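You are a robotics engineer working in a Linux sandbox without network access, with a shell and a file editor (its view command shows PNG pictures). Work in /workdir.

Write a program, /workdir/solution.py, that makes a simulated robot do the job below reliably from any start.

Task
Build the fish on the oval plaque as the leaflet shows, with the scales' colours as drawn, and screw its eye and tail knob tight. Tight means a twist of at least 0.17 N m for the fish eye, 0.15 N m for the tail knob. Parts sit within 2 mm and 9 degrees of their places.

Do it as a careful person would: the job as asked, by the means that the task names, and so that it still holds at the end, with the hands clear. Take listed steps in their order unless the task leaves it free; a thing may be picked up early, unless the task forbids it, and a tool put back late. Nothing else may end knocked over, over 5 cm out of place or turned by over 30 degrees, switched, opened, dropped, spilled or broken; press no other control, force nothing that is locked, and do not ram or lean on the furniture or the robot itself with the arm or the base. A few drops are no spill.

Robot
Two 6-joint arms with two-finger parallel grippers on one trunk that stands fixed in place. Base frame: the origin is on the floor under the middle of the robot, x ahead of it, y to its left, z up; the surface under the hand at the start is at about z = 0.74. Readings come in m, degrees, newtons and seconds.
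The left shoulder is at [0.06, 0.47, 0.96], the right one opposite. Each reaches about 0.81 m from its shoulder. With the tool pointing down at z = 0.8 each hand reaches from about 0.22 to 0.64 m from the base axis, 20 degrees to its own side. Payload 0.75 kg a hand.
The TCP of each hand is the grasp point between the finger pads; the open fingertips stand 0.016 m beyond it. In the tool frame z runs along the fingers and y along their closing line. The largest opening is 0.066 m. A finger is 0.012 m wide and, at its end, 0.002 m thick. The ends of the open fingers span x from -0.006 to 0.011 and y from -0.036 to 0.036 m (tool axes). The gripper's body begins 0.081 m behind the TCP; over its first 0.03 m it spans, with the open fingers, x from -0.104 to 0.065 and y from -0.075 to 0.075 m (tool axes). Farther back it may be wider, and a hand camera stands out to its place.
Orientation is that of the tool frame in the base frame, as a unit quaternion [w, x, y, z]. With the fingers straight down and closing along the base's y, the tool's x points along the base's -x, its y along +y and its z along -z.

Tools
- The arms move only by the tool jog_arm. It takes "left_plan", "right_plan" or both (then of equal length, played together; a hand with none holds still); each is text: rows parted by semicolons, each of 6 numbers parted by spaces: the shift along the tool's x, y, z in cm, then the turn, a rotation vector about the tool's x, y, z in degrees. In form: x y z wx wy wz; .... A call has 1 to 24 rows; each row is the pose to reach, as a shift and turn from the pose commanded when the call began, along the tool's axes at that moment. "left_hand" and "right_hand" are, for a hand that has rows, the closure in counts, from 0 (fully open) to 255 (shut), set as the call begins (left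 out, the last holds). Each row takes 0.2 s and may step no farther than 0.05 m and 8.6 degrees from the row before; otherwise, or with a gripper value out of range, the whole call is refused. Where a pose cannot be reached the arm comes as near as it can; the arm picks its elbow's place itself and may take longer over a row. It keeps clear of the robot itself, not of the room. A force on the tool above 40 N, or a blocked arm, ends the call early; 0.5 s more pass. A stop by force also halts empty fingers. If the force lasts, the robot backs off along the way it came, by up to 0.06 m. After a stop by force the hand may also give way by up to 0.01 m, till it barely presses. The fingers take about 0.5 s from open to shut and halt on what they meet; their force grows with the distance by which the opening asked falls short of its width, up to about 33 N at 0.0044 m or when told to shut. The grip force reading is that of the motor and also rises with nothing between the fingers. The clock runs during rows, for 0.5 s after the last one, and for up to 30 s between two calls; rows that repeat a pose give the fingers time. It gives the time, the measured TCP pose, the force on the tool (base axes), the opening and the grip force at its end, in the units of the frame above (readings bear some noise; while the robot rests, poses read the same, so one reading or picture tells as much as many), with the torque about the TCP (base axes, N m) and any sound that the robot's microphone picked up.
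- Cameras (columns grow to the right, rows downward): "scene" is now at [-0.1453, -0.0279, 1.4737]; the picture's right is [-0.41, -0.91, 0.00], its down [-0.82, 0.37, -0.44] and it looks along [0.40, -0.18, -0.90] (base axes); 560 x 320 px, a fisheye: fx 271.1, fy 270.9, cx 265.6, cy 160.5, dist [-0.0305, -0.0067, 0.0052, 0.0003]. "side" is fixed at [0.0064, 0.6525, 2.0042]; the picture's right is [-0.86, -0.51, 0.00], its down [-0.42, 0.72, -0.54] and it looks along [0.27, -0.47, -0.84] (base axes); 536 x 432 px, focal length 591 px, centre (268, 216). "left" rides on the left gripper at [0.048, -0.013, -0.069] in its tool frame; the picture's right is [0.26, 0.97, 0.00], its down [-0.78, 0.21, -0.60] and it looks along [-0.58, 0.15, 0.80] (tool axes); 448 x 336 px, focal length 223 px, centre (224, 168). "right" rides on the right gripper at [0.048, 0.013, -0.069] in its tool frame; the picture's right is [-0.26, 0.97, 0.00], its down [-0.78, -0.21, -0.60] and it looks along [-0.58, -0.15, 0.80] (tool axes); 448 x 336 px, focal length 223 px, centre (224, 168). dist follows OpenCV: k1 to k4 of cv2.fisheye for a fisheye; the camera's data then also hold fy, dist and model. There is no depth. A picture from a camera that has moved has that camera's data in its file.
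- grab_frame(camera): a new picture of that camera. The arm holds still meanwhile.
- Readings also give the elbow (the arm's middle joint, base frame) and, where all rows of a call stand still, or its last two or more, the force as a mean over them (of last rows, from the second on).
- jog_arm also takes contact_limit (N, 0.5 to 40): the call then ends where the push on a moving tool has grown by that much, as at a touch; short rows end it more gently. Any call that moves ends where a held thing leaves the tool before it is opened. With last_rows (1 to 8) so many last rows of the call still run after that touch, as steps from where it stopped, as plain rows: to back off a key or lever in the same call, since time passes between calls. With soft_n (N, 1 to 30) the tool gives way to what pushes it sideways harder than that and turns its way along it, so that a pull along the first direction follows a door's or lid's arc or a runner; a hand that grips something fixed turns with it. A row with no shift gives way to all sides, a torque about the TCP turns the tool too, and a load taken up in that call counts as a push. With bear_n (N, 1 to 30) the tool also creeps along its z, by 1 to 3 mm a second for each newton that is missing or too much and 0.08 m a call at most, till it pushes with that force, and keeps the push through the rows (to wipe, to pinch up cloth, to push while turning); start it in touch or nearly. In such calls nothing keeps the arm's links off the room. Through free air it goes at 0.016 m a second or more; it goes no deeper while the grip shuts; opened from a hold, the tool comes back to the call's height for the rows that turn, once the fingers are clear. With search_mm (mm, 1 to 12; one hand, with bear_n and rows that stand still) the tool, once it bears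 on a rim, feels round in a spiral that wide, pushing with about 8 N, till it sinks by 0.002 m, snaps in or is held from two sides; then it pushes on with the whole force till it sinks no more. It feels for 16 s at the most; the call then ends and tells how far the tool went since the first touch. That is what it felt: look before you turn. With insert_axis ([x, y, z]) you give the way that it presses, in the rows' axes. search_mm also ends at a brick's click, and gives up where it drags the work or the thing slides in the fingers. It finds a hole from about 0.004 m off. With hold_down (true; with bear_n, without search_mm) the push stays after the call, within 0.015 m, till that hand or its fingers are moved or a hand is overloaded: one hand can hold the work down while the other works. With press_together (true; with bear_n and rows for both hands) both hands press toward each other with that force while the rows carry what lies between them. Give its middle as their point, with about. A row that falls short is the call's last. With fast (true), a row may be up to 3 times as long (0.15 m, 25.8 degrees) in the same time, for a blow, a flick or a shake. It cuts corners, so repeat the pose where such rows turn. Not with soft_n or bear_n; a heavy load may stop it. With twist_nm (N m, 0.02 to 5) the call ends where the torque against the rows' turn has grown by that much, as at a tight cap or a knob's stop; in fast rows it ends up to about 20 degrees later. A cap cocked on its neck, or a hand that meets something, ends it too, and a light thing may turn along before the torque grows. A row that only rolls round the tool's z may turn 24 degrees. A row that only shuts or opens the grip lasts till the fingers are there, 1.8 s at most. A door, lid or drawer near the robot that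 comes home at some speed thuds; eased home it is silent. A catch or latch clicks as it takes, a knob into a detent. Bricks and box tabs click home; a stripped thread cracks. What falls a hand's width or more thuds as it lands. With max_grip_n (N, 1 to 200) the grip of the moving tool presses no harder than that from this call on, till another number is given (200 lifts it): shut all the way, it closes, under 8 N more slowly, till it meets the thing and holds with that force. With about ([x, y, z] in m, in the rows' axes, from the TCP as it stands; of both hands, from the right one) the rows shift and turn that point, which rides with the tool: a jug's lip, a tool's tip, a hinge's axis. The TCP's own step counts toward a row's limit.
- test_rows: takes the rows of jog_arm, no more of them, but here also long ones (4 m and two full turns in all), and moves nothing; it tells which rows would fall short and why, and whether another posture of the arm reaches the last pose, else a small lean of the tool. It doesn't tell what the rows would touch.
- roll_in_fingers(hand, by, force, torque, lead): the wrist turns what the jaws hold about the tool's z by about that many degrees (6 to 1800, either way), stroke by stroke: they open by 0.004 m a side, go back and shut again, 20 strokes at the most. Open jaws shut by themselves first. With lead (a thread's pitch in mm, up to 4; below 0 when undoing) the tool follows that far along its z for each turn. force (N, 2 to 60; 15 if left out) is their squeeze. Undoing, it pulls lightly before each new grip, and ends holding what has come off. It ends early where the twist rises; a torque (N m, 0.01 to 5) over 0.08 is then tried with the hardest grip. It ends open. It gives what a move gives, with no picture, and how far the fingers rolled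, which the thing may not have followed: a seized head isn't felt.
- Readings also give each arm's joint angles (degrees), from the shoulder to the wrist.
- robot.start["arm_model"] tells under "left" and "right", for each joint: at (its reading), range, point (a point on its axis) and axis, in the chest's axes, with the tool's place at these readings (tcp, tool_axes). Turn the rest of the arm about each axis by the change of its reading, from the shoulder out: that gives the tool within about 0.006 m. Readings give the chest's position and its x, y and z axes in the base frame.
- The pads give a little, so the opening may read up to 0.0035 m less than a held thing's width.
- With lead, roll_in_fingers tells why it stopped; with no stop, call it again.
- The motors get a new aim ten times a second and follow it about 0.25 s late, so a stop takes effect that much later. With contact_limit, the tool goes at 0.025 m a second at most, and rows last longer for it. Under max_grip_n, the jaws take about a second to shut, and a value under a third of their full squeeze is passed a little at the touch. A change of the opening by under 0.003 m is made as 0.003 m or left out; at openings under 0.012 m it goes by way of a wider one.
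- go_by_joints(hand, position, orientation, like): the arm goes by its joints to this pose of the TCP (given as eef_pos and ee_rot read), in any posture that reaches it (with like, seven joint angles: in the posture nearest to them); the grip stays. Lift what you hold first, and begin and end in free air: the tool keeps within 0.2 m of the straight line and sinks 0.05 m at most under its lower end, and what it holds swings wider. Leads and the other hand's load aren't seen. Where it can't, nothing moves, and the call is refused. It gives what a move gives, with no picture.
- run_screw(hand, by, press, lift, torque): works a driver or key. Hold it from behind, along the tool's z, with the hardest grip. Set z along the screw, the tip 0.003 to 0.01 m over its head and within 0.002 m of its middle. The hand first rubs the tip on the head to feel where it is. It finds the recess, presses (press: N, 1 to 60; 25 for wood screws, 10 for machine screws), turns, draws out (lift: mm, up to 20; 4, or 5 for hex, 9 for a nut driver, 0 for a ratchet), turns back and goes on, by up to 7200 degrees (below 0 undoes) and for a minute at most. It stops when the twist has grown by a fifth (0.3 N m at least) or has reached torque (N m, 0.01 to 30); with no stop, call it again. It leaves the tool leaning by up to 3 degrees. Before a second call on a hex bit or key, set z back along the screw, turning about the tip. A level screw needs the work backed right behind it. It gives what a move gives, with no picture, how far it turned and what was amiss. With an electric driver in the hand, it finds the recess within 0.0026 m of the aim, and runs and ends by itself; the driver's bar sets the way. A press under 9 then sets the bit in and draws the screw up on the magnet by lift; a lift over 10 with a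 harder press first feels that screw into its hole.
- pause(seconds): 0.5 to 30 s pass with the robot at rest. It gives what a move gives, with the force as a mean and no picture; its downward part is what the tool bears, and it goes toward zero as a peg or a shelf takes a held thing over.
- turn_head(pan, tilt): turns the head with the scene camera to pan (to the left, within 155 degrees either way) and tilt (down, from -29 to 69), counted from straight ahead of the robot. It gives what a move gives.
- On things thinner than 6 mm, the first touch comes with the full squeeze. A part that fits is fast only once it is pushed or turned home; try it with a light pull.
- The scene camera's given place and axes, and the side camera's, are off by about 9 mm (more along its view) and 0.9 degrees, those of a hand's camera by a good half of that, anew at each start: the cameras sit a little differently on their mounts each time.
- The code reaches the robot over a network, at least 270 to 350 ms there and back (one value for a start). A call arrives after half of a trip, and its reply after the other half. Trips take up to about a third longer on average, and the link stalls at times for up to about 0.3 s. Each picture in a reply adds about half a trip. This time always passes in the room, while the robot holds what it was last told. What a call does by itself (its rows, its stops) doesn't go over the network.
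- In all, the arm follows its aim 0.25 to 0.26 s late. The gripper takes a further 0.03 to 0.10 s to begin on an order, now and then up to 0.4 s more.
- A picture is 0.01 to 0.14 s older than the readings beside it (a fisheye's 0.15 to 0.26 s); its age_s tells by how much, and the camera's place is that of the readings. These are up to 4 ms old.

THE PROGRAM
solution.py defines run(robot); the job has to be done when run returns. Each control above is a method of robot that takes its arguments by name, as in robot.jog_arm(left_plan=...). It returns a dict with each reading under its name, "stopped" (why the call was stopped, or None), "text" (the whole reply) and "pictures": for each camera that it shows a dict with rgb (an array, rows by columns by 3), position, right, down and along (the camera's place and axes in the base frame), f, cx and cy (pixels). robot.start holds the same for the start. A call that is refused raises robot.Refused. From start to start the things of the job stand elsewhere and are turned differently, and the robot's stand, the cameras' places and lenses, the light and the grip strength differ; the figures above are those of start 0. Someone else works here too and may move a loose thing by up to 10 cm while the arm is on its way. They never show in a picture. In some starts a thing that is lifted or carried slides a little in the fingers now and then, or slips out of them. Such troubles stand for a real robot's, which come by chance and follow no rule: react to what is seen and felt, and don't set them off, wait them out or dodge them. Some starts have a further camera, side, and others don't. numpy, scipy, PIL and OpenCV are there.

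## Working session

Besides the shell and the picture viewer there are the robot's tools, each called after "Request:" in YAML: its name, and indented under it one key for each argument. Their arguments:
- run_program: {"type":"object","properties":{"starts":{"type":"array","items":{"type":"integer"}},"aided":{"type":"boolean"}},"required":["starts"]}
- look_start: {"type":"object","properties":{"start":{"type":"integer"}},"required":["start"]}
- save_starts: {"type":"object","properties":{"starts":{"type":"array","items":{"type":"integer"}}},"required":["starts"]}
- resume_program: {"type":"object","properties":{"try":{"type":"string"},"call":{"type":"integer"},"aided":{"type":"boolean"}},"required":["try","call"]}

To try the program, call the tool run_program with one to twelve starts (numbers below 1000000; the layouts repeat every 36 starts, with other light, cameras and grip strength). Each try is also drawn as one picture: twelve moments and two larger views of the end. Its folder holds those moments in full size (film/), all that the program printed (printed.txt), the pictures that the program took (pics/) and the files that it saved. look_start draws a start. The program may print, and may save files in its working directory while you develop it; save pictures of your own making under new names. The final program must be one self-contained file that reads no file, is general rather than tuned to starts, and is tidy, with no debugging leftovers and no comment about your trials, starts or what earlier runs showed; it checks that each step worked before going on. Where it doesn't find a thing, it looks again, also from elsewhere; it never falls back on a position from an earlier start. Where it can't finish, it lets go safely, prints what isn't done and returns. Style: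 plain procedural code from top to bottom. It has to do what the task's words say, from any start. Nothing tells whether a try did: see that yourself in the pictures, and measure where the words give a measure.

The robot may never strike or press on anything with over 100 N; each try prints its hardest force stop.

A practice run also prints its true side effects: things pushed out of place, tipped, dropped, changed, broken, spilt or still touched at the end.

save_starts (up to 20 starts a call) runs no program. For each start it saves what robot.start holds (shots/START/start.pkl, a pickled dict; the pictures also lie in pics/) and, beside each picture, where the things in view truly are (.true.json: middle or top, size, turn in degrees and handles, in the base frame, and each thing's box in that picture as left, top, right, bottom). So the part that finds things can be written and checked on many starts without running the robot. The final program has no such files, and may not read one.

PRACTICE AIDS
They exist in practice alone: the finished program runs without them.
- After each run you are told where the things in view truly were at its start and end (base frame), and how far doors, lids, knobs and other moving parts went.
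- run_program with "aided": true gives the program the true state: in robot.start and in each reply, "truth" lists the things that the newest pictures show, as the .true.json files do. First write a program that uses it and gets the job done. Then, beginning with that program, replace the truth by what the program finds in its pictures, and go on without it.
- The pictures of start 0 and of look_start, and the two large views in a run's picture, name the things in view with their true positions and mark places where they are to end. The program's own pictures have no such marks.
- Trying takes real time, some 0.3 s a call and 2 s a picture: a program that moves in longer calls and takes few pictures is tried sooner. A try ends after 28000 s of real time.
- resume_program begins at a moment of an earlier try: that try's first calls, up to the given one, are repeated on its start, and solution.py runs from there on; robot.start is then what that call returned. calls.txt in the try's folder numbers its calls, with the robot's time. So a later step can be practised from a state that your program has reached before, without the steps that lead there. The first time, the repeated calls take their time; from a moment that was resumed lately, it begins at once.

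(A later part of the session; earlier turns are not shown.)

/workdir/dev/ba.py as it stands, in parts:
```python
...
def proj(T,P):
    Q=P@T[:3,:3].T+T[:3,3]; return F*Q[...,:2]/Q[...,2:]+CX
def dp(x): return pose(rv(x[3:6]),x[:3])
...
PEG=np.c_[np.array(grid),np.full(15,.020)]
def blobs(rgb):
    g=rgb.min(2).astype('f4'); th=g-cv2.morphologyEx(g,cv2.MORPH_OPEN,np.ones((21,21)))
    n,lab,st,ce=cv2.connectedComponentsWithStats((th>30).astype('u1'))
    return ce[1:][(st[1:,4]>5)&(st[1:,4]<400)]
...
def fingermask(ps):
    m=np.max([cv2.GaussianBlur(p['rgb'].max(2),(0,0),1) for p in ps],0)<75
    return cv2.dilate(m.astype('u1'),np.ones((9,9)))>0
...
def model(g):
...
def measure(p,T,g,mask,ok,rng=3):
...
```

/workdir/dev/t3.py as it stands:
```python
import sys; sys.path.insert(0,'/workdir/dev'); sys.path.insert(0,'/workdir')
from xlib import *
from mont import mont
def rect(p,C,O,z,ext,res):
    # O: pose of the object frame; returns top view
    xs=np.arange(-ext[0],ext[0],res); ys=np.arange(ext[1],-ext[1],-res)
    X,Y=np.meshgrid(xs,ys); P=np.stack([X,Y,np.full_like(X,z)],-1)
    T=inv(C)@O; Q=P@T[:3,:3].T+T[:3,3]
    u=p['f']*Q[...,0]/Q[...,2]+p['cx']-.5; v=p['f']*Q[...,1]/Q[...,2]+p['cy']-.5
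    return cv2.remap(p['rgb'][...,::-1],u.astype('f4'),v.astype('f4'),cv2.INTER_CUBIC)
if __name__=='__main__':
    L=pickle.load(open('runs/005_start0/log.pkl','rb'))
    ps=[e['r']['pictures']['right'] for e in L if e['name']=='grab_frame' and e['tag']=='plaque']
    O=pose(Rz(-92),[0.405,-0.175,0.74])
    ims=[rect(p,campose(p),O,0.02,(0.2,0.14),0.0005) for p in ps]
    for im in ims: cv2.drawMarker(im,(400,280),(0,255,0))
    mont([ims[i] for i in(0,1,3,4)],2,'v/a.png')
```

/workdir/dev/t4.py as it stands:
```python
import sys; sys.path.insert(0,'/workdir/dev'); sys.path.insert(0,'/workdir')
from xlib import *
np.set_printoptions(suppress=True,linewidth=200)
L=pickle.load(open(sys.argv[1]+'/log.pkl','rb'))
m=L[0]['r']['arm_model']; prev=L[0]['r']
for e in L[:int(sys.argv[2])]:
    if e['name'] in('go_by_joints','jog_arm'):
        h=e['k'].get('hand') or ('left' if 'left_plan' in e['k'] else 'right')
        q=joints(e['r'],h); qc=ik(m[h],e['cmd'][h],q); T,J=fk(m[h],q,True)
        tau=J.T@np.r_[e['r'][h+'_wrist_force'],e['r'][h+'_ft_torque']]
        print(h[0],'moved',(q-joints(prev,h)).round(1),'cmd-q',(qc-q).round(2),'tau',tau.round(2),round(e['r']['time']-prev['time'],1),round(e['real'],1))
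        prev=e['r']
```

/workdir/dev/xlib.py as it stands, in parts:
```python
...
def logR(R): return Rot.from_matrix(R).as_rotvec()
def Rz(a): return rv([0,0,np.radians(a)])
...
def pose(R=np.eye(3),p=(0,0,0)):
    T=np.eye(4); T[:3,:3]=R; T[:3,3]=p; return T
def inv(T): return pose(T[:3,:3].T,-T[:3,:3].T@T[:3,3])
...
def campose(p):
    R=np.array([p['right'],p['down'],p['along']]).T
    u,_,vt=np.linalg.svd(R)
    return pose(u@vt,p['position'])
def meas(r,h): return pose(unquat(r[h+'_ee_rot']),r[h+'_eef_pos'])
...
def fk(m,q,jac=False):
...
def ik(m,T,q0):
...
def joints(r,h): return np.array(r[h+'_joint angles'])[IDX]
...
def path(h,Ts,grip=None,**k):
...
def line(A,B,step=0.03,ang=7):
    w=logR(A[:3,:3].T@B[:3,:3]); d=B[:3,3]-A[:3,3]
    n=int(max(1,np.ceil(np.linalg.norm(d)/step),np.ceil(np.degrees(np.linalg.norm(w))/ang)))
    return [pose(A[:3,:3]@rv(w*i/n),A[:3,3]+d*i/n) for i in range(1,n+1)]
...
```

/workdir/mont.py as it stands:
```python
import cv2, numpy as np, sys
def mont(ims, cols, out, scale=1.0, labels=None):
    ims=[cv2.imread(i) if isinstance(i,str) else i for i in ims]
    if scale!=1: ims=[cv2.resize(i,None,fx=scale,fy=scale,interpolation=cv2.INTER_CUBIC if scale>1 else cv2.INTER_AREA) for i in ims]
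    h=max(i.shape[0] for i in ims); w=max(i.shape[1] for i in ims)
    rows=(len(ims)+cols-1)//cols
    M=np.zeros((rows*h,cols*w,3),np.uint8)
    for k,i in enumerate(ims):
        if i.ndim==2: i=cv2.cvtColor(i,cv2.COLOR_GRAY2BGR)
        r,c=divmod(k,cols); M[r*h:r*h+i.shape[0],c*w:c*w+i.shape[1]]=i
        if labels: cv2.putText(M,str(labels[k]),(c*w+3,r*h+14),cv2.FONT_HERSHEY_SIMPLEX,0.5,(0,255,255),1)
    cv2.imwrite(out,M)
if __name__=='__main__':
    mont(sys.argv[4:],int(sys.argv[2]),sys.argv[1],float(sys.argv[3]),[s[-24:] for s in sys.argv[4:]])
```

Request:
run_program:
  starts: [0,1,6]
  aided: true

```text
start 0: the program ran to its end; ended at 125 s after 119 calls; force stops 0; side effects: none; picture: runs/007_start0/film.png
truly, at the start (base frame, m): oval plaque middle [0.405, -0.175, 0.764], turned -92.0 degrees; fish tail middle [0.645, -0.545, 0.748], turned 109.0 degrees; fish fin middle [0.64, -0.416, 0.749], turned -16.0 degrees; fish fin middle [0.342, -0.626, 0.749], turned -139.0 degrees; teal fish scale middle [0.307, 0.259, 0.75], turned 129.0 degrees; red fish scale middle [0.505, 0.243, 0.75], turned -140.0 degrees; red fish scale middle [0.56, 0.321, 0.75], turned -23.0 degrees; white fish scale middle [0.593, -0.124, 0.75], turned -141.0 degrees; teal fish scale middle [0.492, 0.111, 0.75], turned 59.0 degrees; white fish scale middle [0.563, 0.144, 0.75], turned 166.0 degrees; teal fish scale middle [0.37, 0.398, 0.75], turned -22.0 degrees; red fish scale middle [0.3, 0.142, 0.75], turned -115.0 degrees; red fish scale middle [0.434, 0.209, 0.75], turned -85.0 degrees; teal fish scale middle [0.414, 0.097, 0.75], turned -119.0 degrees; red fish scale middle [0.592, -0.03, 0.75], turned -164.0 degrees; white fish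 scale middle [0.417, 0.327, 0.75], turned 22.0 degrees
truly, at the end (base frame, m): oval plaque middle [0.405, -0.175, 0.764], turned -92.0 degrees; fish tail middle [0.645, -0.545, 0.748], turned 109.0 degrees; fish fin middle [0.64, -0.416, 0.749], turned -16.0 degrees; fish fin middle [0.342, -0.626, 0.749], turned -139.0 degrees; teal fish scale middle [0.307, 0.259, 0.75], turned 129.0 degrees; red fish scale middle [0.505, 0.243, 0.75], turned -140.0 degrees; red fish scale middle [0.56, 0.321, 0.75], turned -23.0 degrees; white fish scale middle [0.593, -0.124, 0.75], turned -141.0 degrees; teal fish scale middle [0.492, 0.111, 0.75], turned 59.0 degrees; white fish scale middle [0.563, 0.144, 0.75], turned 166.0 degrees; teal fish scale middle [0.37, 0.398, 0.75], turned -22.0 degrees; red fish scale middle [0.3, 0.142, 0.75], turned -115.0 degrees; red fish scale middle [0.434, 0.209, 0.75], turned -85.0 degrees; teal fish scale middle [0.414, 0.097, 0.75], turned -119.0 degrees; red fish scale middle [0.592, -0.03, 0.75], turned -164.0 degrees; white fish scale middle [0.417, 0.327, 0.75], turned 22.0 degrees
0.2189 -2.2507 -0.6681; 0.6790 0.2048 0.8492 -0.1464 1.8019 0.5414; -0.4980 -0.1574 -0.6520 0.1265 -1.3507 -0.4020; 0.3374 0.1031 0.4275 -0.0764 0.9008 0.2699; -0.1671 -0.0521 -0.2159 0.0406 -0.4503 -0.1344; 0.0000 0.0000 0.0000 -0.0000 0.0000 0.0000'} row 2 steps farther than a row can; nothing moved
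REFUSED jog_arm {'right_plan': '1.6882 0.7870 2.0648 -0.6880 4.4650 1.1350; -1.4227 -0.7366 -1.9814 0.7586 -3.9977 -0.9935; 1.3421 0.6324 1.6636 -0.5635 3.5703 0.9055; -1.1150 -0.5707 -1.5312 0.5786 -3.1112 -0.7751; 1.0001 0.4764 1.2564 -0.4324 2.6764 0.6772; -0.8023 -0.4061 -1.0866 0.4051 -2.2236 -0.5553; 0.6624 0.3189 0.8434 -0.2948 1.7833 0.4502; -0.4849 -0.2427 -0.6477 0.2382 -1.3349 -0.3342; 0.3290 0.1601 0.4246 -0.1506 0.8912 0.2244; -0.1628 -0.0806 -0.2145 0.0778 -0.4452 -0.1117; 0.0000 0.0000 0.0000 0.0000 0.0000 0.0000'} row 2 steps farther than a row can; nothing moved
REFUSED jog_arm {'right_plan': '1.6645 0.5841 2.0717 -0.3884 4.5067 1.2535; -1.3039 -0.5142 -1.8343 0.4461 -3.7473 -1.0163; 1.0982 0.3935 1.3971 -0.2767 3.0035 0.8317; -0.7919 -0.3056 -1.0890 0.2543 -2.2495 -0.6129; 0.5433 0.1988 0.7065 -0.1473 1.5012 0.4138; -0.2671 -0.1009 -0.3591 0.0803 -0.7502 -0.2054; 0.0000 0.0000 0.0000 -0.0000 0.0000 0.0000'} row 2 steps farther than a row can; nothing moved
REFUSED jog_arm {'right_plan': '1.7970 -0.2465 2.0523 1.4921 4.2647 1.3943; -1.4338 0.1498 -1.8216 -1.1291 -3.5978 -1.1339; 1.1894 -0.1565 1.3846 0.9782 2.8497 0.9256; -0.8678 0.0961 -1.0810 -0.6900 -2.1540 -0.6835; 0.5903 -0.0742 0.7005 0.4808 1.4281 0.4608; -0.2917 0.0341 -0.3563 -0.2342 -0.7165 -0.2289; 0.0000 0.0000 0.0000 0.0000 0.0000 0.0000'} row 2 steps farther than a row can; nothing moved
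REFUSED jog_arm {'right_plan': '1.7252 0.5372 2.0308 0.0294 4.5046 1.0923; -1.3573 -0.4885 -1.7994 0.1012 -3.7546 -0.8819; 1.1392 0.3641 1.3697 0.0014 3.0034 0.7242; -0.8237 -0.2887 -1.0682 0.0470 -2.2529 -0.5323; 0.5639 0.1851 0.6927 -0.0084 1.5019 0.3600; -0.2776 -0.0948 -0.3522 0.0111 -0.7510 -0.1785; 0.0000 0.0000 0.0000 0.0000 -0.0000 -0.0000'} row 2 steps farther than a row can; nothing moved
REFUSED jog_arm {'right_plan': '1.4518 1.1231 2.0530 -1.8942 4.1004 1.3180; -1.1238 -0.9336 -1.8221 1.6918 -3.3675 -1.0709; 0.9560 0.7488 1.3851 -1.2793 2.7266 0.8747; -0.6841 -0.5607 -1.0813 1.0028 -2.0261 -0.6456; 0.4719 0.3743 0.7007 -0.6479 1.3598 0.4354; -0.2313 -0.1870 -0.3564 0.3301 -0.6772 -0.2162; 0.0000 0.0000 0.0000 0.0000 -0.0000 -0.0000'} row 2 steps farther than a row can; nothing moved

start 1: the program ran to its end; ended at 132 s after 119 calls; force stops 0; side effects: none; picture: runs/007_start1/film.png
truly, at the start (base frame, m): oval plaque middle [0.375, -0.248, 0.764], turned -90.0 degrees; fish tail middle [0.531, -0.577, 0.748], turned 68.0 degrees; fish fin middle [0.519, -0.732, 0.749], turned 41.0 degrees; fish fin middle [0.409, -0.743, 0.749], turned 25.0 degrees; teal fish scale middle [0.492, 0.259, 0.75], turned 64.0 degrees; red fish scale middle [0.415, 0.272, 0.75], turned 160.0 degrees; red fish scale middle [0.334, 0.104, 0.75], turned 89.0 degrees; white fish scale middle [0.4, -0.024, 0.751], turned -92.0 degrees; teal fish scale middle [0.469, 0.023, 0.751], turned -41.0 degrees; white fish scale middle [0.265, 0.05, 0.75], turned 168.0 degrees; teal fish scale middle [0.471, 0.114, 0.75], turned -74.0 degrees; red fish scale middle [0.334, 0.226, 0.75], turned -138.0 degrees; red fish scale middle [0.242, 0.123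, 0.75], turned -18.0 degrees; teal fish scale middle [0.55, 0.086, 0.75], turned 81.0 degrees; red fish scale middle [0.334, 0.026, 0.751], turned -63.0 degrees; white fish scale middle [0.398, 0.137, 0.75], turned -110.0 degrees
truly, at the end (base frame, m): oval plaque middle [0.375, -0.248, 0.764], turned -90.0 degrees; fish tail middle [0.531, -0.577, 0.748], turned 68.0 degrees; fish fin middle [0.519, -0.732, 0.749], turned 41.0 degrees; fish fin middle [0.409, -0.743, 0.749], turned 25.0 degrees; teal fish scale middle [0.492, 0.259, 0.75], turned 64.0 degrees; red fish scale middle [0.415, 0.272, 0.75], turned 160.0 degrees; red fish scale middle [0.334, 0.104, 0.75], turned 89.0 degrees; white fish scale middle [0.4, -0.024, 0.751], turned -92.0 degrees; teal fish scale middle [0.469, 0.023, 0.751], turned -41.0 degrees; white fish scale middle [0.265, 0.05, 0.75], turned 168.0 degrees; teal fish scale middle [0.471, 0.114, 0.75], turned -74.0 degrees; red fish scale middle [0.334, 0.226, 0.75], turned -138.0 degrees; red fish scale middle [0.242, 0.123, 0.75], turned -18.0 degrees; teal fish scale middle [0.55, 0.086, 0.75], turned 81.0 degrees; red fish scale middle [0.334, 0.026, 0.751], turned -63.0 degrees; white fish scale middle [0.398, 0.137, 0.75], turned -110.0 degrees
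.7420; -0.8079 -0.4123 -0.9453 0.5085 -2.1910 -0.6101; 0.6646 0.3250 0.7295 -0.3769 1.7588 0.4935; -0.4879 -0.2466 -0.5627 0.3001 -1.3156 -0.3669; 0.3303 0.1631 0.3677 -0.1918 0.8788 0.2461; -0.1637 -0.0819 -0.1861 0.0984 -0.4389 -0.1226; 0.0000 0.0000 0.0000 0.0000 -0.0000 0.0000'} row 2 steps farther than a row can; nothing moved
REFUSED jog_arm {'right_plan': '1.5942 0.9827 1.8025 -1.4351 4.2705 1.2875; -1.3466 -0.8938 -1.7504 1.4283 -3.7988 -1.1344; 1.2677 0.7872 1.4542 -1.1609 3.4124 1.0278; -1.0551 -0.6946 -1.3511 1.0997 -2.9585 -0.8844; 0.9449 0.5912 1.0997 -0.8803 2.5563 0.7692; -0.7590 -0.4957 -0.9577 0.7776 -2.1159 -0.6331; 0.6259 0.3947 0.7392 -0.5933 1.7022 0.5117; -0.4586 -0.2972 -0.5701 0.4617 -1.2712 -0.3808; 0.3109 0.1976 0.3726 -0.2998 0.8501 0.2553; -0.1539 -0.0990 -0.1886 0.1523 -0.4243 -0.1272; 0.0000 0.0000 0.0000 0.0000 0.0000 -0.0000'} row 2 steps farther than a row can; nothing moved
REFUSED jog_arm {'right_plan': '1.7687 0.4044 1.7892 -0.2144 4.4898 1.4777; -1.5122 -0.3926 -1.7375 0.3329 -4.0382 -1.2996; 1.4081 0.3263 1.4435 -0.1846 3.5918 1.1794; -1.1832 -0.3031 -1.3411 0.2475 -3.1412 -1.0133; 1.0508 0.2467 1.0916 -0.1482 2.6938 0.8825; -0.8501 -0.2148 -0.9506 0.1686 -2.2440 -0.7256; 0.6970 0.1659 0.7338 -0.1054 1.7958 0.5869; -0.5130 -0.1279 -0.5659 0.0962 -1.3465 -0.4364; 0.3467 0.0836 0.3699 -0.0560 0.8979 0.2927; -0.1719 -0.0423 -0.1872 0.0304 -0.4489 -0.1458; 0.0000 0.0000 0.0000 -0.0000 0.0000 -0.0000'} row 2 steps farther than a row can; nothing moved
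REFUSED jog_arm {'right_plan': '1.7313 0.6760 1.7848 -0.6111 4.4594 1.2667; -1.4736 -0.6352 -1.7335 0.6928 -3.9949 -1.1147; 1.3777 0.5434 1.4399 -0.5022 3.5660 1.0110; -1.1535 -0.4920 -1.3381 0.5272 -3.1089 -0.8691; 1.0277 0.4095 1.0890 -0.3867 2.6734 0.7565; -0.8292 -0.3499 -0.9484 0.3682 -2.2218 -0.6223; 0.6813 0.2743 0.7320 -0.2645 1.7814 0.5032; -0.5006 -0.2090 -0.5646 0.2159 -1.3338 -0.3743; 0.3387 0.1378 0.3690 -0.1356 0.8903 0.2510; -0.1679 -0.0694 -0.1867 0.0703 -0.4448 -0.1251; 0.0000 0.0000 0.0000 0.0000 -0.0000 0.0000'} row 2 steps farther than a row can; nothing moved
REFUSED jog_arm {'right_plan': '1.7949 -0.3519 1.7568 1.5842 4.2067 1.5040; -1.4416 0.2432 -1.5787 -1.2042 -3.5534 -1.2275; 1.1894 -0.2275 1.1881 1.0394 2.8117 0.9990; -0.8714 0.1515 -0.9349 -0.7353 -2.1270 -0.7394; 0.5910 -0.1102 0.6025 0.5113 1.4094 0.4976; -0.2925 0.0524 -0.3075 -0.2493 -0.7073 -0.2474; 0.0000 0.0000 0.0000 -0.0000 0.0000 -0.0000'} row 2 steps farther than a row can; nothing moved

start 6: the program ran to its end; ended at 138 s after 119 calls; force stops 0; side effects: none; picture: runs/007_start6/film.png
truly, at the start (base frame, m): oval plaque middle [0.375, -0.198, 0.764], turned -90.0 degrees; fish tail middle [0.499, -0.504, 0.748], turned -60.0 degrees; fish fin middle [0.584, -0.657, 0.749], turned 87.0 degrees; fish fin middle [0.34, -0.643, 0.749], turned 19.0 degrees; teal fish scale middle [0.323, 0.167, 0.751], turned -65.0 degrees; red fish scale middle [0.44, 0.302, 0.75], turned -141.0 degrees; red fish scale middle [0.266, 0.317, 0.75], turned 150.0 degrees; white fish scale middle [0.226, 0.169, 0.75], turned 21.0 degrees; teal fish scale middle [0.296, 0.245, 0.75], turned -151.0 degrees; white fish scale middle [0.318, 0.086, 0.751], turned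 -108.0 degrees; teal fish scale middle [0.459, 0.104, 0.751], turned -138.0 degrees; red fish scale middle [0.21, 0.045, 0.751], turned -69.0 degrees; red fish scale middle [0.285, 0.018, 0.75], turned -81.0 degrees; teal fish scale middle [0.605, 0.154, 0.75], turned -130.0 degrees; red fish scale middle [0.589, 0.077, 0.75], turned -98.0 degrees; white fish scale middle [0.47, 0.02, 0.75], turned -67.0 degrees
truly, at the end (base frame, m): oval plaque middle [0.375, -0.198, 0.764], turned -90.0 degrees; fish tail middle [0.499, -0.504, 0.748], turned -60.0 degrees; fish fin middle [0.584, -0.657, 0.749], turned 87.0 degrees; fish fin middle [0.34, -0.643, 0.749], turned 19.0 degrees; teal fish scale middle [0.323, 0.167, 0.751], turned -65.0 degrees; red fish scale middle [0.44, 0.302, 0.75], turned -141.0 degrees; red fish scale middle [0.266, 0.317, 0.75], turned 150.0 degrees; white fish scale middle [0.226, 0.169, 0.75], turned 21.0 degrees; teal fish scale middle [0.296, 0.245, 0.75], turned -151.0 degrees; white fish scale middle [0.318, 0.086, 0.751], turned -108.0 degrees; teal fish scale middle [0.459, 0.104, 0.751], turned -138.0 degrees; red fish scale middle [0.21, 0.045, 0.751], turned -69.0 degrees; red fish scale middle [0.285, 0.018, 0.75], turned -81.0 degrees; teal fish scale middle [0.605, 0.154, 0.75], turned -130.0 degrees; red fish scale middle [0.589, 0.077, 0.75], turned -98.0 degrees; white fish scale middle [0.47, 0.02, 0.75], turned -67.0 degrees
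7092; -0.7959 -0.4371 -1.0071 0.5244 -2.1906 -0.5823; 0.6562 0.3449 0.7793 -0.3899 1.7587 0.4715; -0.4809 -0.2615 -0.5999 0.3097 -1.3154 -0.3504; 0.3260 0.1730 0.3926 -0.1983 0.8787 0.2351; -0.1614 -0.0869 -0.1985 0.1016 -0.4388 -0.1171; 0.0000 0.0000 0.0000 0.0000 -0.0000 -0.0000'} row 2 steps farther than a row can; nothing moved
REFUSED jog_arm {'right_plan': '1.5704 1.0274 1.9272 -1.4703 4.2665 1.2348; -1.3199 -0.9337 -1.8610 1.4585 -3.7945 -1.0858; 1.2481 0.8230 1.5538 -1.1890 3.4092 0.9855; -1.0347 -0.7257 -1.4373 1.1233 -2.9552 -0.8467; 0.9298 0.6181 1.1744 -0.9012 2.5538 0.7374; -0.7448 -0.5179 -1.0193 0.7945 -2.1136 -0.6063; 0.6157 0.4125 0.7889 -0.6072 1.7005 0.4904; -0.4503 -0.3105 -0.6072 0.4720 -1.2698 -0.3647; 0.3057 0.2065 0.3974 -0.3067 0.8492 0.2446; -0.1512 -0.1034 -0.2009 0.1557 -0.4238 -0.1219; 0.0000 0.0000 0.0000 0.0000 0.0000 -0.0000'} row 2 steps farther than a row can; nothing moved
REFUSED jog_arm {'right_plan': '1.7533 0.4472 1.9188 -0.2595 4.4969 1.4325; -1.4931 -0.4319 -1.8525 0.3722 -4.0431 -1.2578; 1.3953 0.3606 1.5470 -0.2206 3.5973 1.1431; -1.1687 -0.3336 -1.4308 0.2781 -3.1452 -0.9809; 1.0408 0.2726 1.1692 -0.1751 2.6978 0.8552; -0.8400 -0.2366 -1.0147 0.1905 -2.2469 -0.7025; 0.6901 0.1831 0.7854 -0.1232 1.7984 0.5687; -0.5071 -0.1409 -0.6045 0.1094 -1.3483 -0.4226; 0.3431 0.0922 0.3956 -0.0649 0.8991 0.2836; -0.1701 -0.0466 -0.2000 0.0349 -0.4495 -0.1412; 0.0000 0.0000 0.0000 -0.0000 0.0000 -0.0000'} row 2 steps farther than a row can; nothing moved
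REFUSED jog_arm {'right_plan': '1.7146 0.7253 1.9102 -0.6455 4.4619 1.2133; -1.4532 -0.6802 -1.8448 0.7224 -3.9961 -1.0654; 1.3638 0.5830 1.5401 -0.5296 3.5679 0.9682; -1.1381 -0.5269 -1.4247 0.5502 -3.1099 -0.8309; 1.0169 0.4392 1.1640 -0.4071 2.6747 0.7243; -0.8185 -0.3749 -1.0104 0.3848 -2.2226 -0.5951; 0.6739 0.2941 0.7819 -0.2780 1.7823 0.4817; -0.4944 -0.2240 -0.6019 0.2259 -1.3343 -0.3580; 0.3349 0.1477 0.3939 -0.1423 0.8907 0.2402; -0.1659 -0.0743 -0.1992 0.0736 -0.4450 -0.1196; 0.0000 0.0000 0.0000 -0.0000 -0.0000 -0.0000'} row 2 steps farther than a row can; nothing moved
REFUSED jog_arm {'right_plan': '1.7982 -0.3064 1.8888 1.5442 4.2318 1.4602; -1.4401 0.2028 -1.6874 -1.1715 -3.5727 -1.1900; 1.1910 -0.1968 1.2759 1.0128 2.8282 0.9696; -0.8710 0.1276 -1.0002 -0.7156 -2.1387 -0.7170; 0.5915 -0.0946 0.6463 0.4981 1.4175 0.4829; -0.2925 0.0445 -0.3293 -0.2427 -0.7113 -0.2400; 0.0000 0.0000 0.0000 0.0000 0.0000 0.0000'} row 2 steps farther than a row can; nothing moved
```

```bash
cd /workdir; ls -ld --time-style=full-iso runs/*; python3 dev/t4.py runs/007_start0 73
```

```text
drwxr-xr-x 3 agent agent 4096 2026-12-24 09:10:13.819470496 +0000 runs/003_start5
drwxr-xr-x 4 agent agent 4096 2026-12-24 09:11:22.514822725 +0000 runs/004_start0
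drwxr-xr-x 4 agent agent 4096 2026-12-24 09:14:11.362828897 +0000 runs/005_start0
drwxr-xr-x 4 agent agent 4096 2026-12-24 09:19:21.762840242 +0000 runs/006_start0
drwxr-xr-x 4 agent agent 4096 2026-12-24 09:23:48.118849977 +0000 runs/007_start0
drwxr-xr-x 4 agent agent 4096 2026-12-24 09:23:54.302850203 +0000 runs/007_start1
drwxr-xr-x 4 agent agent 4096 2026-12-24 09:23:54.726850218 +0000 runs/007_start6
r moved [-12.1   8.   21.5  -0.2 -29.8 -52.2] cmd-q [-0.17 -0.33  0.1   0.1  -0.33 -0.35] tau [-0.56 -1.45 -1.45 -0.13 -0.3   0.03] 1.6 1.1
r moved [ 0.   0.2  0.3  0.  -0.2  0. ] cmd-q [-0.07 -0.33  0.    0.3   0.07 -0.15] tau [ 0.31 -1.41 -1.38  0.12 -0.4  -0.02] 1.5 1.0
r moved [ 0.   0.2  0.1  0.4  0.3 -0.1] cmd-q [ 0.03 -0.33  0.1   0.1  -0.03  0.15] tau [-0.25 -1.06 -0.64 -0.18 -0.1  -0.04] 1.0 0.7
r moved [0.  0.1 0.2 0.4 0.  0.3] cmd-q [ 0.13 -0.23  0.1  -0.1   0.17  0.05] tau [ 0.13 -1.21 -0.96 -0.01 -0.35 -0.02] 1.4 0.7
r moved [0.  0.4 0.  0.1 0.5 0. ] cmd-q [ 0.23 -0.43  0.3  -0.   -0.13  0.25] tau [ 0.22 -1.32 -1.12 -0.01 -0.32 -0.03] 1.1 1.6
r moved [0.2 0.  0.4 0.  0.  0.7] cmd-q [ 0.13 -0.23  0.1   0.2   0.07 -0.25] tau [-0.52 -1.46 -1.24 -0.22 -0.18 -0.03] 1.5 0.8
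r moved [ 0.   0.1  0.1  0.   0.3 -0.5] cmd-q [ 0.03 -0.53 -0.2  -0.   -0.43  0.05] tau [-0.06 -0.21  1.25 -0.07  0.92 -0.02] 1.0 0.7
r moved [ 0.   0.   0.  -0.2 -0.4  0.1] cmd-q [-0.07 -0.73 -0.4  -0.   -0.23 -0.25] tau [ 0.42  0.03  0.57  0.22  0.55 -0.  ] 1.5 0.9
r moved [ 0.   0.  -0.2 -0.2  0.  -0.4] cmd-q [-0.17 -0.93 -0.4  -0.   -0.43 -0.05] tau [0.52 0.75 1.49 0.35 0.92 0.07] 1.0 1.6
r moved [-0.1  0.   0.   0.  -0.3 -0.1] cmd-q [-0.17 -1.13 -0.6  -0.2  -0.33 -0.15] tau [-0.11  0.93  1.71  0.03  0.91  0.05] 1.5 0.7
r moved [-0.1  0.  -0.2 -0.4 -0.3 -0.2] cmd-q [-0.17 -1.33 -0.6  -0.   -0.23 -0.15] tau [-0.09  1.23  0.98  0.07  0.33  0.07] 1.0 0.7
r moved [-0.1  0.  -0.2 -0.2 -0.5 -0.1] cmd-q [-0.17 -1.53 -0.6  -0.    0.07 -0.25] tau [ 0.13  0.87 -0.26  0.18 -0.44  0.1 ] 1.6 0.8
r moved [-0.3 -0.1 -0.4  0.   0.1 -0.5] cmd-q [ 0.03 -1.63 -0.4  -0.2  -0.23  0.05] tau [0.43 1.84 1.65 0.23 0.26 0.05] 1.0 1.4
r moved [ 0.   0.   0.  -0.2 -0.3 -0.3] cmd-q [-0.07 -1.83 -0.6  -0.2  -0.13  0.15] tau [ 0.01  1.73  0.25  0.12 -0.41  0.06] 1.5 0.9
r moved [ 0.   0.  -0.1 -0.3 -0.1  0. ] cmd-q [-0.17 -2.03 -0.7  -0.1  -0.23 -0.05] tau [-0.31  1.61  0.67 -0.06 -0.07  0.03] 1.1 0.6
r moved [-0.1 -0.4 -0.1 -0.1 -0.2 -0.1] cmd-q [-0.17 -1.83 -0.8  -0.2  -0.23 -0.15] tau [-0.    1.97  0.52  0.1  -0.25  0.07] 1.6 0.8
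r moved [-0.2 -0.1 -0.3 -0.1 -0.2 -0.2] cmd-q [-0.07 -1.93 -0.7  -0.3  -0.23 -0.15] tau [-0.24  1.68  0.19 -0.   -0.4   0.04] 1.1 1.4
r moved [ 0.  -0.3  0.  -0.2 -0.2 -0.5] cmd-q [-0.17 -1.83 -0.9  -0.3  -0.23  0.15] tau [-0.06  1.87  0.34  0.01 -0.35  0.02] 1.4 0.8
r moved [ 0.  -0.1 -0.3 -0.4 -0.3 -0.1] cmd-q [-0.27 -1.93 -0.8  -0.1  -0.13  0.05] tau [-0.13  1.72  0.27  0.03 -0.33  0.03] 1.1 0.7
r moved [-0.1 -0.1 -0.1  0.  -0.1  0.3] cmd-q [-0.07 -1.63 -0.5   0.1   0.17 -0.05] tau [ 0.13  1.21  0.26  0.09 -0.3   0.01] 1.5 0.6
r moved [0.1 0.  0.  0.1 0.3 0.2] cmd-q [-0.07 -1.43 -0.3   0.2   0.07 -0.05] tau [-0.    0.16 -1.31 -0.1  -0.98 -0.04] 1.0 1.4
r moved [ 0.   0.   0.1  0.3  0.3 -0.2] cmd-q [ 0.03 -1.23 -0.2   0.1  -0.03  0.35] tau [-0.1   0.6   0.47 -0.15 -0.1  -0.07] 1.5 0.8
r moved [0.  0.  0.3 0.1 0.  0.7] cmd-q [ 0.13 -1.03 -0.3   0.2   0.17 -0.15] tau [-0.05 -0.59 -2.27  0.   -1.2  -0.  ] 1.0 1.0
r moved [0.2 0.  0.  0.2 0.3 0. ] cmd-q [ 0.03 -0.83 -0.1   0.2   0.07  0.05] tau [-0.19 -0.33 -0.56 -0.06 -0.42  0.  ] 1.5 0.8
r moved [0.1 0.  0.4 0.1 0.  0.1] cmd-q [ 0.03 -0.63 -0.3   0.3   0.27  0.15] tau [ 0.39 -0.95 -1.5   0.04 -0.62 -0.06] 1.0 1.4
r moved [0.1 0.  0.1 0.6 0.1 0.3] cmd-q [ 0.03 -0.43 -0.2  -0.1   0.37  0.05] tau [ 0.31 -1.1  -0.52  0.02 -0.04 -0.01] 1.6 0.8
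r moved [0.  0.1 0.4 0.1 0.1 0.1] cmd-q [ 0.13 -0.33 -0.4  -0.    0.47  0.15] tau [-0.1  -0.28  0.96 -0.05  0.63 -0.05] 1.1 0.9
r moved [ 0.3  0.1  0.9  0.1 -0.4  7.7] cmd-q [ 0.08 -0.69 -0.02  0.11 -0.2  -0.32] tau [-0.44 -0.69 -1.26 -0.05 -0.46  0.04] 1.7 1.0
r moved [ 2.3  2.  -2.2 -2.4 -0.2 -6.5] cmd-q [ 0.14 -0.53 -0.5  -0.23 -0.18 -0.22] tau [-0.27  0.67  2.84  0.07  1.57  0.07] 2.0 0.8
r moved [-7.  -0.8 -0.9  0.6  0.  -6.9] cmd-q [-0.12 -2.06 -0.69  0.23 -0.02 -0.48] tau [ 0.2   1.97  0.56  0.   -0.45 -0.02] 2.2 1.4
r moved [ 5.3  0.9  1.4  4.1  0.  12.8] cmd-q [ 0.05 -0.44  0.15  0.33 -0.26  0.08] tau [-0.29 -1.66 -1.22 -0.18 -0.06 -0.06] 2.2 0.8
r moved [ 0.9 -0.3 -0.4 -3.9  0.1 -2.5] cmd-q [ 0.14 -2.04 -0.68 -0.35  0.05 -0.05] tau [-0.08  2.1   0.86  0.11 -0.27  0.04] 2.0 1.5
r moved [-3.5 -0.7  0.4  2.2  1.2  2.6] cmd-q [-0.19 -1.94  0.09  0.38  0.2   0.06] tau [-0.1   0.37 -2.84 -0.12 -2.33 -0.05] 2.0 1.2
r moved [ 0.4  0.   2.   2.  -2.8 23.1] cmd-q [ 0.12 -1.79 -0.03  0.28  0.05  0.13] tau [ 0.08  0.43 -2.14 -0.   -1.49 -0.03] 2.4 1.6
r moved [ 4.2  0.2 -0.1 -3.   4.8  9. ] cmd-q [-0.08 -0.16 -0.97 -0.33  0.68  0.06] tau [0.23 0.14 1.99 0.19 1.17 0.03] 2.0 0.8
r moved [ 0.1  1.2 -0.3 -0.3  0.4 -0.1] cmd-q [-0.18 -1.36 -0.67 -0.03  0.28  0.16] tau [ 0.34  0.5  -0.39  0.03 -0.42 -0.05] 2.2 1.6
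r moved [  0.6   0.1  -0.1  -1.7  -2.4 -25.8] cmd-q [ 0.13 -0.4  -0.38 -0.12 -0.24 -0.12] tau [-0.02 -0.62  0.5  -0.01  0.76  0.  ] 2.1 1.2
r moved [ -6.   -0.2   0.3   3.4  -2.5 -26.3] cmd-q [-0.05 -2.04 -0.54  0.29 -0.1  -0.18] tau [ 0.03  1.35 -0.74 -0.09 -0.89 -0.06] 2.1 1.3
r moved [ 0.  -7.8  4.6 -0.9  2.8 15.3] cmd-q [-0.09 -1.83  0.16 -0.2   0.12  0.41] tau [ 0.22  0.46 -2.5   0.16 -2.05  0.01] 2.1 0.9
r moved [ 5.2 -0.2 -3.6  3.3 -2.4 66.6] cmd-q [ 0.14 -1.59 -1.15  0.19  0.27  0.41] tau [-0.24  2.09  0.71 -0.24 -0.18 -0.06] 2.3 1.2
r moved [ -1.3   9.5 -15.6  -3.3  11.8 -94.6] cmd-q [-0.15 -0.4  -0.76 -0.22  0.1  -0.27] tau [0.27 0.9  3.28 0.22 2.   0.07] 2.7 2.0
r moved [-14.1 -10.7  19.5   8.3 -16.  -80.3] cmd-q [-0.06 -1.85  0.11  0.19 -0.44 -0.12] tau [ 0.02  0.18 -2.98  0.04 -1.89 -0.07] 2.5 1.2
r moved [10.1  0.4 -6.9 -8.3 13.7 51.9] cmd-q [ 0.14 -0.39 -0.74 -0.24  0.06  0.52] tau [0.15 0.88 3.02 0.15 1.59 0.04] 2.2 1.5
```

```bash
cd /workdir; cat > dev/t5.py <<'E'
import sys; sys.path.insert(0,'/workdir/dev'); sys.path.insert(0,'/workdir')
from ba import *
import ba
g=np.array([.00313,-.0341,.0642,np.radians(40),np.radians(-40),.169,.119,.016,-.012,0,.023])
def init2(p,O):
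    T=inv(campose(p))@O; b=blobs(p['rgb']); tr=cKDTree(b)
    gr=np.array([(a,dx,dy) for a in np.arange(-9,9.1,1.5) for dx in np.arange(-.018,.0181,.002) for dy in np.arange(-.018,.0181,.002)])
    c,s=np.cos(np.radians(gr[:,:1])),np.sin(np.radians(gr[:,:1]))
    P=np.stack([c*PEG[:,0]-s*PEG[:,1]+gr[:,1:2],s*PEG[:,0]+c*PEG[:,1]+gr[:,2:3],0*c+PEG[:,2]],-1)
    d,i=tr.query(proj(T,P)); sc=np.minimum(d,7).sum(1); best=None
    for k in np.argsort(sc)[:12]:
        T2=T@pose(Rz(gr[k,0]),[gr[k,1],gr[k,2],0])
        for it in range(3):
            dd,ii=tr.query(proj(T2,PEG)); ok=dd<7
            r=least_squares(lambda x:np.r_[(proj(T2@dp(x),PEG[ok])-b[ii[ok]]).ravel(),x[3:]*20],np.zeros(6),loss='soft_l1',max_nfev=6); T2=T2@dp(r.x)
        dd,ii=tr.query(proj(T2,PEG)); s_=np.minimum(dd,3).sum()
        if best is None or s_<best[0]: best=(s_,T2,dd<3)
    return best[1:]
for run in sys.argv[1:]:
    L=pickle.load(open(run+'/log.pkl','rb'))
    tr=L[0]['r']['truth']; tr=tr if isinstance(tr,list) else tr['things']; pl=[t for t in tr if 'plaque' in t['name']][0]
    O=pose(Rz(pl['yaw']),pl['centre'][:2]+[0.74])@pose(p=[.012,0,0])
    es=[e for e in L if e['name']=='grab_frame' and e['tag']!='leaf']; ps=[e['r']['pictures']['right'] for e in es]
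    mask=fingermask(ps+[L[0]['r']['pictures']['right']]); out=[]
    for e,p in zip(es,ps):
        T,ok=init2(p,O)
        for rng in(4,3,2,2):
            good,u,n=measure(p,T,g,mask,ok,rng); P,_=model(g)
            r=least_squares(lambda x:((proj(T@dp(x),P[good])-u[good])*n[good]).sum(1),np.zeros(6),loss='cauchy',f_scale=.5,x_scale='jac'); T=T@dp(r.x)
        out.append(dict(T=T,C=campose(p),q=joints(e['last'],'right'),M=meas(e['last'],'right'),tag=e['tag'],cmd=e['cmd']['right'],err=np.median(abs(r.fun)),n=good.sum(),P=P[good],u=u[good],nn=n[good],last=e['last']))
    print(run,[(round(float(o['err']),2),int(o['n'])) for o in out])
    pickle.dump((out,O,L[0]['r']['arm_model']['right']),open(run+'/pnp.pkl','wb'))
E
python3 dev/t5.py runs/007_start0 runs/007_start1 & python3 dev/t5.py runs/007_start6 runs/005_start0; wait
cat > dev/t6.py <<'E'
import sys; sys.path.insert(0,'/workdir/dev'); sys.path.insert(0,'/workdir')
from ba import *
np.set_printoptions(suppress=True,linewidth=200)
def load(run):
    out,O,m=pickle.load(open(run+'/pnp.pkl','rb'))
    Xs=[inv(o['M'])@o['C'] for o in out]
    X=pose(Rot.from_matrix([x[:3,:3] for x in Xs]).mean().as_matrix(),np.mean([x[:3,3] for x in Xs],0))
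    for o in out:
        o['Tm']=o['C']@inv(X); o['qf']=ik(m,o['Tm'],o['q']); T,J=fk(m,o['qf'],True); o['J']=J
        def tq(pl):
            d=T[:3,:3]@pl; return -(J[2]+np.cross(J[3:].T,d)[:,2])
        o['g']=tq(np.array([0,0,-.1]))
        o['gx']=tq(np.array([1,0,-.1]))-o['g']
    return out,O,m,X
if __name__=='__main__':
  for run in sys.argv[2:]:
    out,O,m,X=load(run)
    def pred(x,o):
        return fk(m,o['qf']+np.r_[0,x[:5]]+np.r_[0,x[14:18],0]*(o['g']+x[19]*.01*o['gx'])*[0,2,3,10,10,0])@dp(x[5:11]*[.001,.001,.001,.01745,.01745,.01745])
    def res(x):
        R=[]
        for o in out:
            Tt=O@pose(Rz(x[13]),[x[11]*.001,x[12]*.001,x[18]*.001])@inv(o['T'])@inv(X); Tp=pred(x,o)
            R.append(np.r_[((Tt-Tp)@[0,0,.1,1])[:3]*1000,np.degrees(logR(Tt[:3,:3]@Tp[:3,:3].T))*3])
        return np.array(R)
    r=least_squares(lambda x:np.r_[res(x).ravel(),x*.05],np.zeros(20),loss='soft_l1')
    R=res(r.x)/[1,1,1,3,3,3]; x=r.x
    print(run,'dq',x[:5].round(2),'X',x[5:11].round(2),'O',x[[11,12,18,13]].round(2),'sag',x[14:18].round(2),x[19:],'\n rms',R.std(0).round(2))
    if sys.argv[1]=='v':
        for o,e in zip(out,R): print(o['tag'],o['qf'].round(1),e.round(2))
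E
python3 dev/t6.py v runs/007_start0; python3 dev/t6.py q runs/007_start1 runs/007_start6 runs/005_start0
```

```text
runs/007_start6 [(0.46, 123), (0.38, 126), (0.46, 131), (0.47, 131), (0.48, 128), (0.36, 125), (0.54, 121), (0.27, 114), (0.27, 120), (0.3, 107), (0.29, 112), (0.27, 114), (0.47, 118), (0.32, 112), (0.5, 116), (0.29, 117), (0.3, 106), (0.29, 121), (0.28, 105), (0.29, 125), (0.33, 128), (0.41, 144), (0.45, 115), (0.49, 129), (0.51, 152), (0.18, 149), (0.22, 102), (0.26, 158), (0.27, 163), (0.41, 98), (0.13, 126), (0.24, 160), (0.26, 138), (0.22, 106), (0.23, 107), (0.25, 115), (0.43, 129), (0.23, 164), (0.24, 132), (0.23, 177), (0.29, 107), (0.48, 158), (0.24, 152), (0.27, 159), (0.28, 177), (0.39, 156), (0.37, 138), (0.38, 155)]
runs/005_start0 [(0.22, 171), (0.23, 146), (0.26, 150), (0.22, 141), (0.24, 165), (0.23, 160), (0.25, 139), (0.28, 181), (0.27, 171), (0.37, 157), (0.27, 150), (0.25, 127), (0.49, 158), (0.49, 156), (0.38, 144), (0.26, 139)]
runs/007_start0 [(0.25, 135), (0.25, 138), (0.25, 140), (0.25, 139), (0.27, 135), (0.25, 140), (0.25, 135), (0.25, 131), (0.25, 125), (0.24, 119), (0.24, 120), (0.27, 122), (0.24, 129), (0.26, 134), (0.26, 134), (0.27, 123), (0.25, 107), (0.25, 120), (0.25, 118), (0.25, 116), (0.28, 130), (0.25, 155), (0.27, 134), (0.25, 129), (0.25, 155), (0.24, 151), (0.22, 118), (0.25, 147), (0.24, 170), (0.21, 112), (0.23, 136), (0.24, 183), (0.25, 150), (0.23, 108), (0.25, 118), (0.24, 117), (0.22, 143), (0.24, 162), (0.24, 145), (0.25, 169), (0.24, 109), (0.25, 170), (0.24, 162), (0.44, 179), (0.27, 152), (0.38, 152), (0.25, 164), (0.25, 161)]
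runs/007_start1 [(0.24, 124), (0.26, 128), (0.26, 133), (0.26, 126), (0.27, 126), (0.25, 125), (0.25, 117), (0.26, 113), (0.23, 113), (0.25, 109), (0.22, 108), (0.25, 111), (0.24, 116), (0.25, 113), (0.24, 120), (0.23, 111), (0.23, 100), (0.25, 112), (0.25, 109), (0.25, 116), (0.25, 125), (0.26, 149), (0.26, 125), (0.27, 137), (0.25, 144), (0.23, 157), (0.11, 89), (0.25, 132), (0.24, 160), (0.22, 102), (0.22, 109), (0.24, 157), (0.27, 150), (0.2, 105), (0.23, 104), (0.25, 113), (0.24, 131), (0.23, 159), (0.13, 120), (0.23, 165), (0.22, 99), (0.23, 154), (0.22, 146), (0.28, 159), (0.27, 139), (0.36, 119), (0.25, 143), (0.24, 155)]
runs/007_start0 dq [ 0.01  0.34 -0.88  1.54  2.36] X [-1.35 -1.27  2.22 -0.05  0.06  2.35] O [ 3.3  -4.81 -3.8  -0.09] sag [-0.06  0.02  0.83  0.29] [-0.06667102] 
 rms [0.31 0.28 0.38 0.26 0.27 0.14]
stair [40.6 28.3 91.4 -0.1 60.8  0.3] [ 0.04  0.05  0.16 -0.02 -0.03 -0.05]
stair [40.7 28.6 91.8  0.3 61.   0.2] [ 0.07 -0.06  0.33  0.01  0.08 -0.03]
stair [40.6 29.1 92.1  0.7 61.6  0.4] [-0.08 -0.14  0.34  0.    0.09 -0.06]
stair [40.8 29.3 92.5  0.7 61.6  0.7] [-0.42 -0.11  0.65  0.03  0.23 -0.02]
stair [40.8 29.3 92.4  0.4 61.4  0.4] [-0.11  0.1   0.28  0.02  0.06  0.02]
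stair [40.6 29.2 92.1 -0.  60.8  0. ] [-0.19 -0.16  0.42  0.1   0.2  -0.01]
stair [40.3 29.2 91.6 -0.2 60.4 -0.8] [-0.14  0.    0.57  0.08  0.29 -0.07]
stair [40.3 29.1 91.5 -0.7 60.  -0.8] [ 0.15 -0.15  0.06 -0.01  0.15 -0.06]
stair [39.9 28.6 91.1 -1.1 59.6 -1.1] [ 0.05  0.13 -0.07  0.05 -0.02 -0.  ]
stair [39.9 28.2 90.7 -1.5 59.1 -1.7] [ 0.03 -0.06 -0.49  0.03  0.01 -0.05]
stair [39.9 28.1 90.7 -1.5 59.3 -1.2] [ 0.09 -0.02 -0.22  0.01 -0.03 -0.06]
stair [40.  28.1 91.  -1.1 59.6 -0.7] [-0.14 -0.21 -0.16  0.08  0.08 -0.02]
stair [40.2 28.1 91.5 -0.7 59.8 -0.7] [ 0.22 -0.    0.15  0.03  0.04 -0.  ]
stair [40.4 28.2 92.  -0.1 60.3 -0.3] [ 0.05 -0.04  0.49  0.06  0.18 -0.09]
dither [40.7 28.3 92.9  0.  59.6  7.5] [ 0.01  0.11  0.23 -0.01  0.06 -0.06]
dither [42.9 30.4 90.6 -2.4 59.5  0.7] [-0.07  0.03  0.41 -0.07  0.05 -0.15]
dither [36.  29.6 89.7 -1.7 59.5 -6. ] [ 0.16 -0.02 -0.57 -0.24 -0.19 -0.17]
dither [41.3 30.4 91.1  2.4 59.6  6.9] [-0.04 -0.06 -0.39  0.03 -0.06  0.03]
dither [42.1 30.1 90.8 -1.6 59.6  4.4] [-0.19  0.05  0.06  0.03  0.12  0.02]
dither [38.6 29.4 91.2  0.7 60.9  7. ] [-0.23 -0.09 -0.    0.07  0.14  0.03]
dither [39.1 29.4 93.   2.7 58.1 30.1] [-0.03 -0.09 -0.31  0.   -0.03 -0.07]
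dither [43.4 31.  92.6 -0.6 63.3 39. ] [ 0.09  0.02 -0.34 -0.14 -0.16 -0.03]
dither [44.  30.9 92.6 -2.3 60.6 13. ] [-0.13  0.03  0.1  -0.05 -0.07  0.05]
dither [ 37.9  30.6  93.    1.1  58.3 -13.2] [ 0.42  0.4  -0.41  0.05 -0.1   0.06]
cal [38.  22.9 97.7  0.2 61.2  2.3] [ 0.1   0.02 -0.04  0.08 -0.05  0.14]
cal [43.2 22.8 93.5  3.4 58.9 69.3] [-0.19  0.15 -0.57 -0.16 -0.02 -0.03]
cal [ 41.8  32.2  78.3   0.2  70.6 -25.8] [ 0.12 -0.34  0.   -0.08  0.03 -0.18]
cal [  27.6   21.5   97.9    8.4   54.5 -106.3] [ 0.3  -0.14 -0.02  0.23 -0.03 -0.06]
cal [ 37.7  21.9  90.9   0.1  68.4 -54.3] [-0.29  0.06  0.01  0.13 -0.24  0.09]
cal [  36.6   16.9  120.9   24.8   19.5 -151.9] [-0.32 -0.12 -0.8   0.44 -0.13 -0.02]
cal [36.6 27.6 77.7  0.2 75.7 52.4] [-0.12  0.25  0.05 -0.13 -0.08  0.07]
cal [ 37.3  18.4  94.5   0.   65.9 -74.1] [-0.02 -0.05 -0.03  0.16 -0.21  0.1 ]
cal [  38.6   24.    98.    -0.    58.7 -102. ] [ 0.16 -0.23  0.04  0.04 -0.09  0.21]
cal [ 39.5   3.6 121.8 -14.5  38.8 153.3] [ 0.23  0.07 -0.14 -0.06 -0.09  0.26]
cal [ 42.3  31.9  84.6  -0.1  64.5 -54. ] [ 0.02  0.26 -0.2   0.08 -0.15  0.22]
cal [36.5 25.1 97.3 10.3 47.7 19.3] [-0.09 -0.26 -0.41  0.05  0.02 -0.05]
cal [38.5 22.8 93.6  0.  65.7 71.1] [ 0.17 -0.21 -0.25 -0.14 -0.05 -0.04]
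cal [ 38.6  12.7 104.7   0.5  59.5  15.4] [-0.48  0.2  -0.05 -0.02 -0.31 -0.07]
cal [43.5 28.  83.  -0.1 70.3 -1.6] [-0.07 -0.23 -0.01  0.03 -0.09 -0.05]
cal [ 40.9   6.9 120.3  -5.5  28.  119.4] [-0.4   0.22  0.17  0.02  0.03  0.07]
cal [ 34.4  21.1 102.8  -0.1  57.1  55.6] [ 0.24  0.08  0.04 -0.05  0.08  0.  ]
cal [ 35.5  -0.8 130.3  18.5  26.3  57.5] [-0.05 -0.03  0.21 -0.   -0.14 -0.06]
cal [39.8 22.  86.7  0.  72.3  6.3] [-0.15  0.08  0.07 -0.02 -0.15  0.02]
cal [ 45.8   4.1 128.8 -19.   25.8 -56.4] [-0.35  0.35  0.33 -1.01  0.15  0.19]
cal [49.3 23.8 85.3 -0.1 71.7 95.9] [ 1.51 -1.29  0.44  1.22  1.38 -0.35]
cal [  25.     9.4  117.7   30.7   38.1 -124.8] [ 0.75  0.8  -1.41 -0.44  0.97  0.6 ]
cal [ 45.5  19.9 103.2   0.2  57.9 -57.1] [ 0.04  0.48  0.23  0.17 -0.03 -0.09]
cal [ 38.6  10.3 115.2   2.3  40.9  66. ] [-0.01 -0.06  0.37 -0.01 -0.    0.11]
runs/007_start1 dq [ 0.2   0.19 -3.53  0.45  0.28] X [-7.58  3.77 -0.95  0.17 -0.02  0.31] O [ 9.8   0.3  -2.87 -0.84] sag [ 0.11 -0.14  0.86  0.12] [0.53390602] 
 rms [0.3  0.31 0.47 0.34 0.29 0.12]
runs/007_start6 dq [ 1.29 -0.08 -0.26 -0.85  0.45] X [-4.34  1.64  8.78 -0.59 -0.29  0.46] O [  0.89   0.9  -12.61   0.01] sag [-0.94  0.45  1.06  1.09] [-1.06081306] 
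 rms [0.63 0.47 0.54 0.58 0.83 0.13]
runs/005_start0 dq [ 0.61  0.58 -0.87  1.52  2.47] X [-1.32 -1.15  6.25 -0.03  0.28  2.47] O [  2.65  -4.37 -10.64  -0.37] sag [-0.05 -0.78  1.93  1.1 ] [0.29791937] 
 rms [0.65 0.37 0.43 0.34 0.52 0.18]
```

```bash
cd /workdir; python3 - <<'E'
import pickle,cv2,glob,numpy as np
from mont import mont
L=pickle.load(open('runs/006_start0/log.pkl','rb'))
ims=[]
def grid(im,x0,y0,s,step=20):
    im=cv2.resize(im,None,fx=s,fy=s,interpolation=cv2.INTER_CUBIC)
    for x in range(0,448,step):
        X=int((x-x0+.5)*s); cv2.line(im,(X,0),(X,6),(0,0,255)); cv2.putText(im,str(x),(X-10,18),0,.4,(0,0,255))
        for y in range(0,336,step): cv2.circle(im,(X,int((y-y0+.5)*s)),1,(0,0,255))
    for y in range(0,336,step): cv2.putText(im,str(y),(0,int((y-y0+.5)*s)+4),0,.4,(0,0,255))
    return im
for i,e in enumerate(L):
    if e['name']=='grab_frame' and e['tag']=='fingers' and 'right' in e['r']['pictures']:
        p=list(e['r']['pictures'].values())[0]; im=(255*(p['rgb'][80:280,90:390,::-1]/255.)**.5).astype('u1'); ims.append(grid(im,90,80,3)); print(e['last']['right_width'])
mont([ims[i] for i in(0,1,2,3)],2,'v/a.png',1)
E
```

```text
0.0659
0.0489
0.033
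0.016
0.0
```

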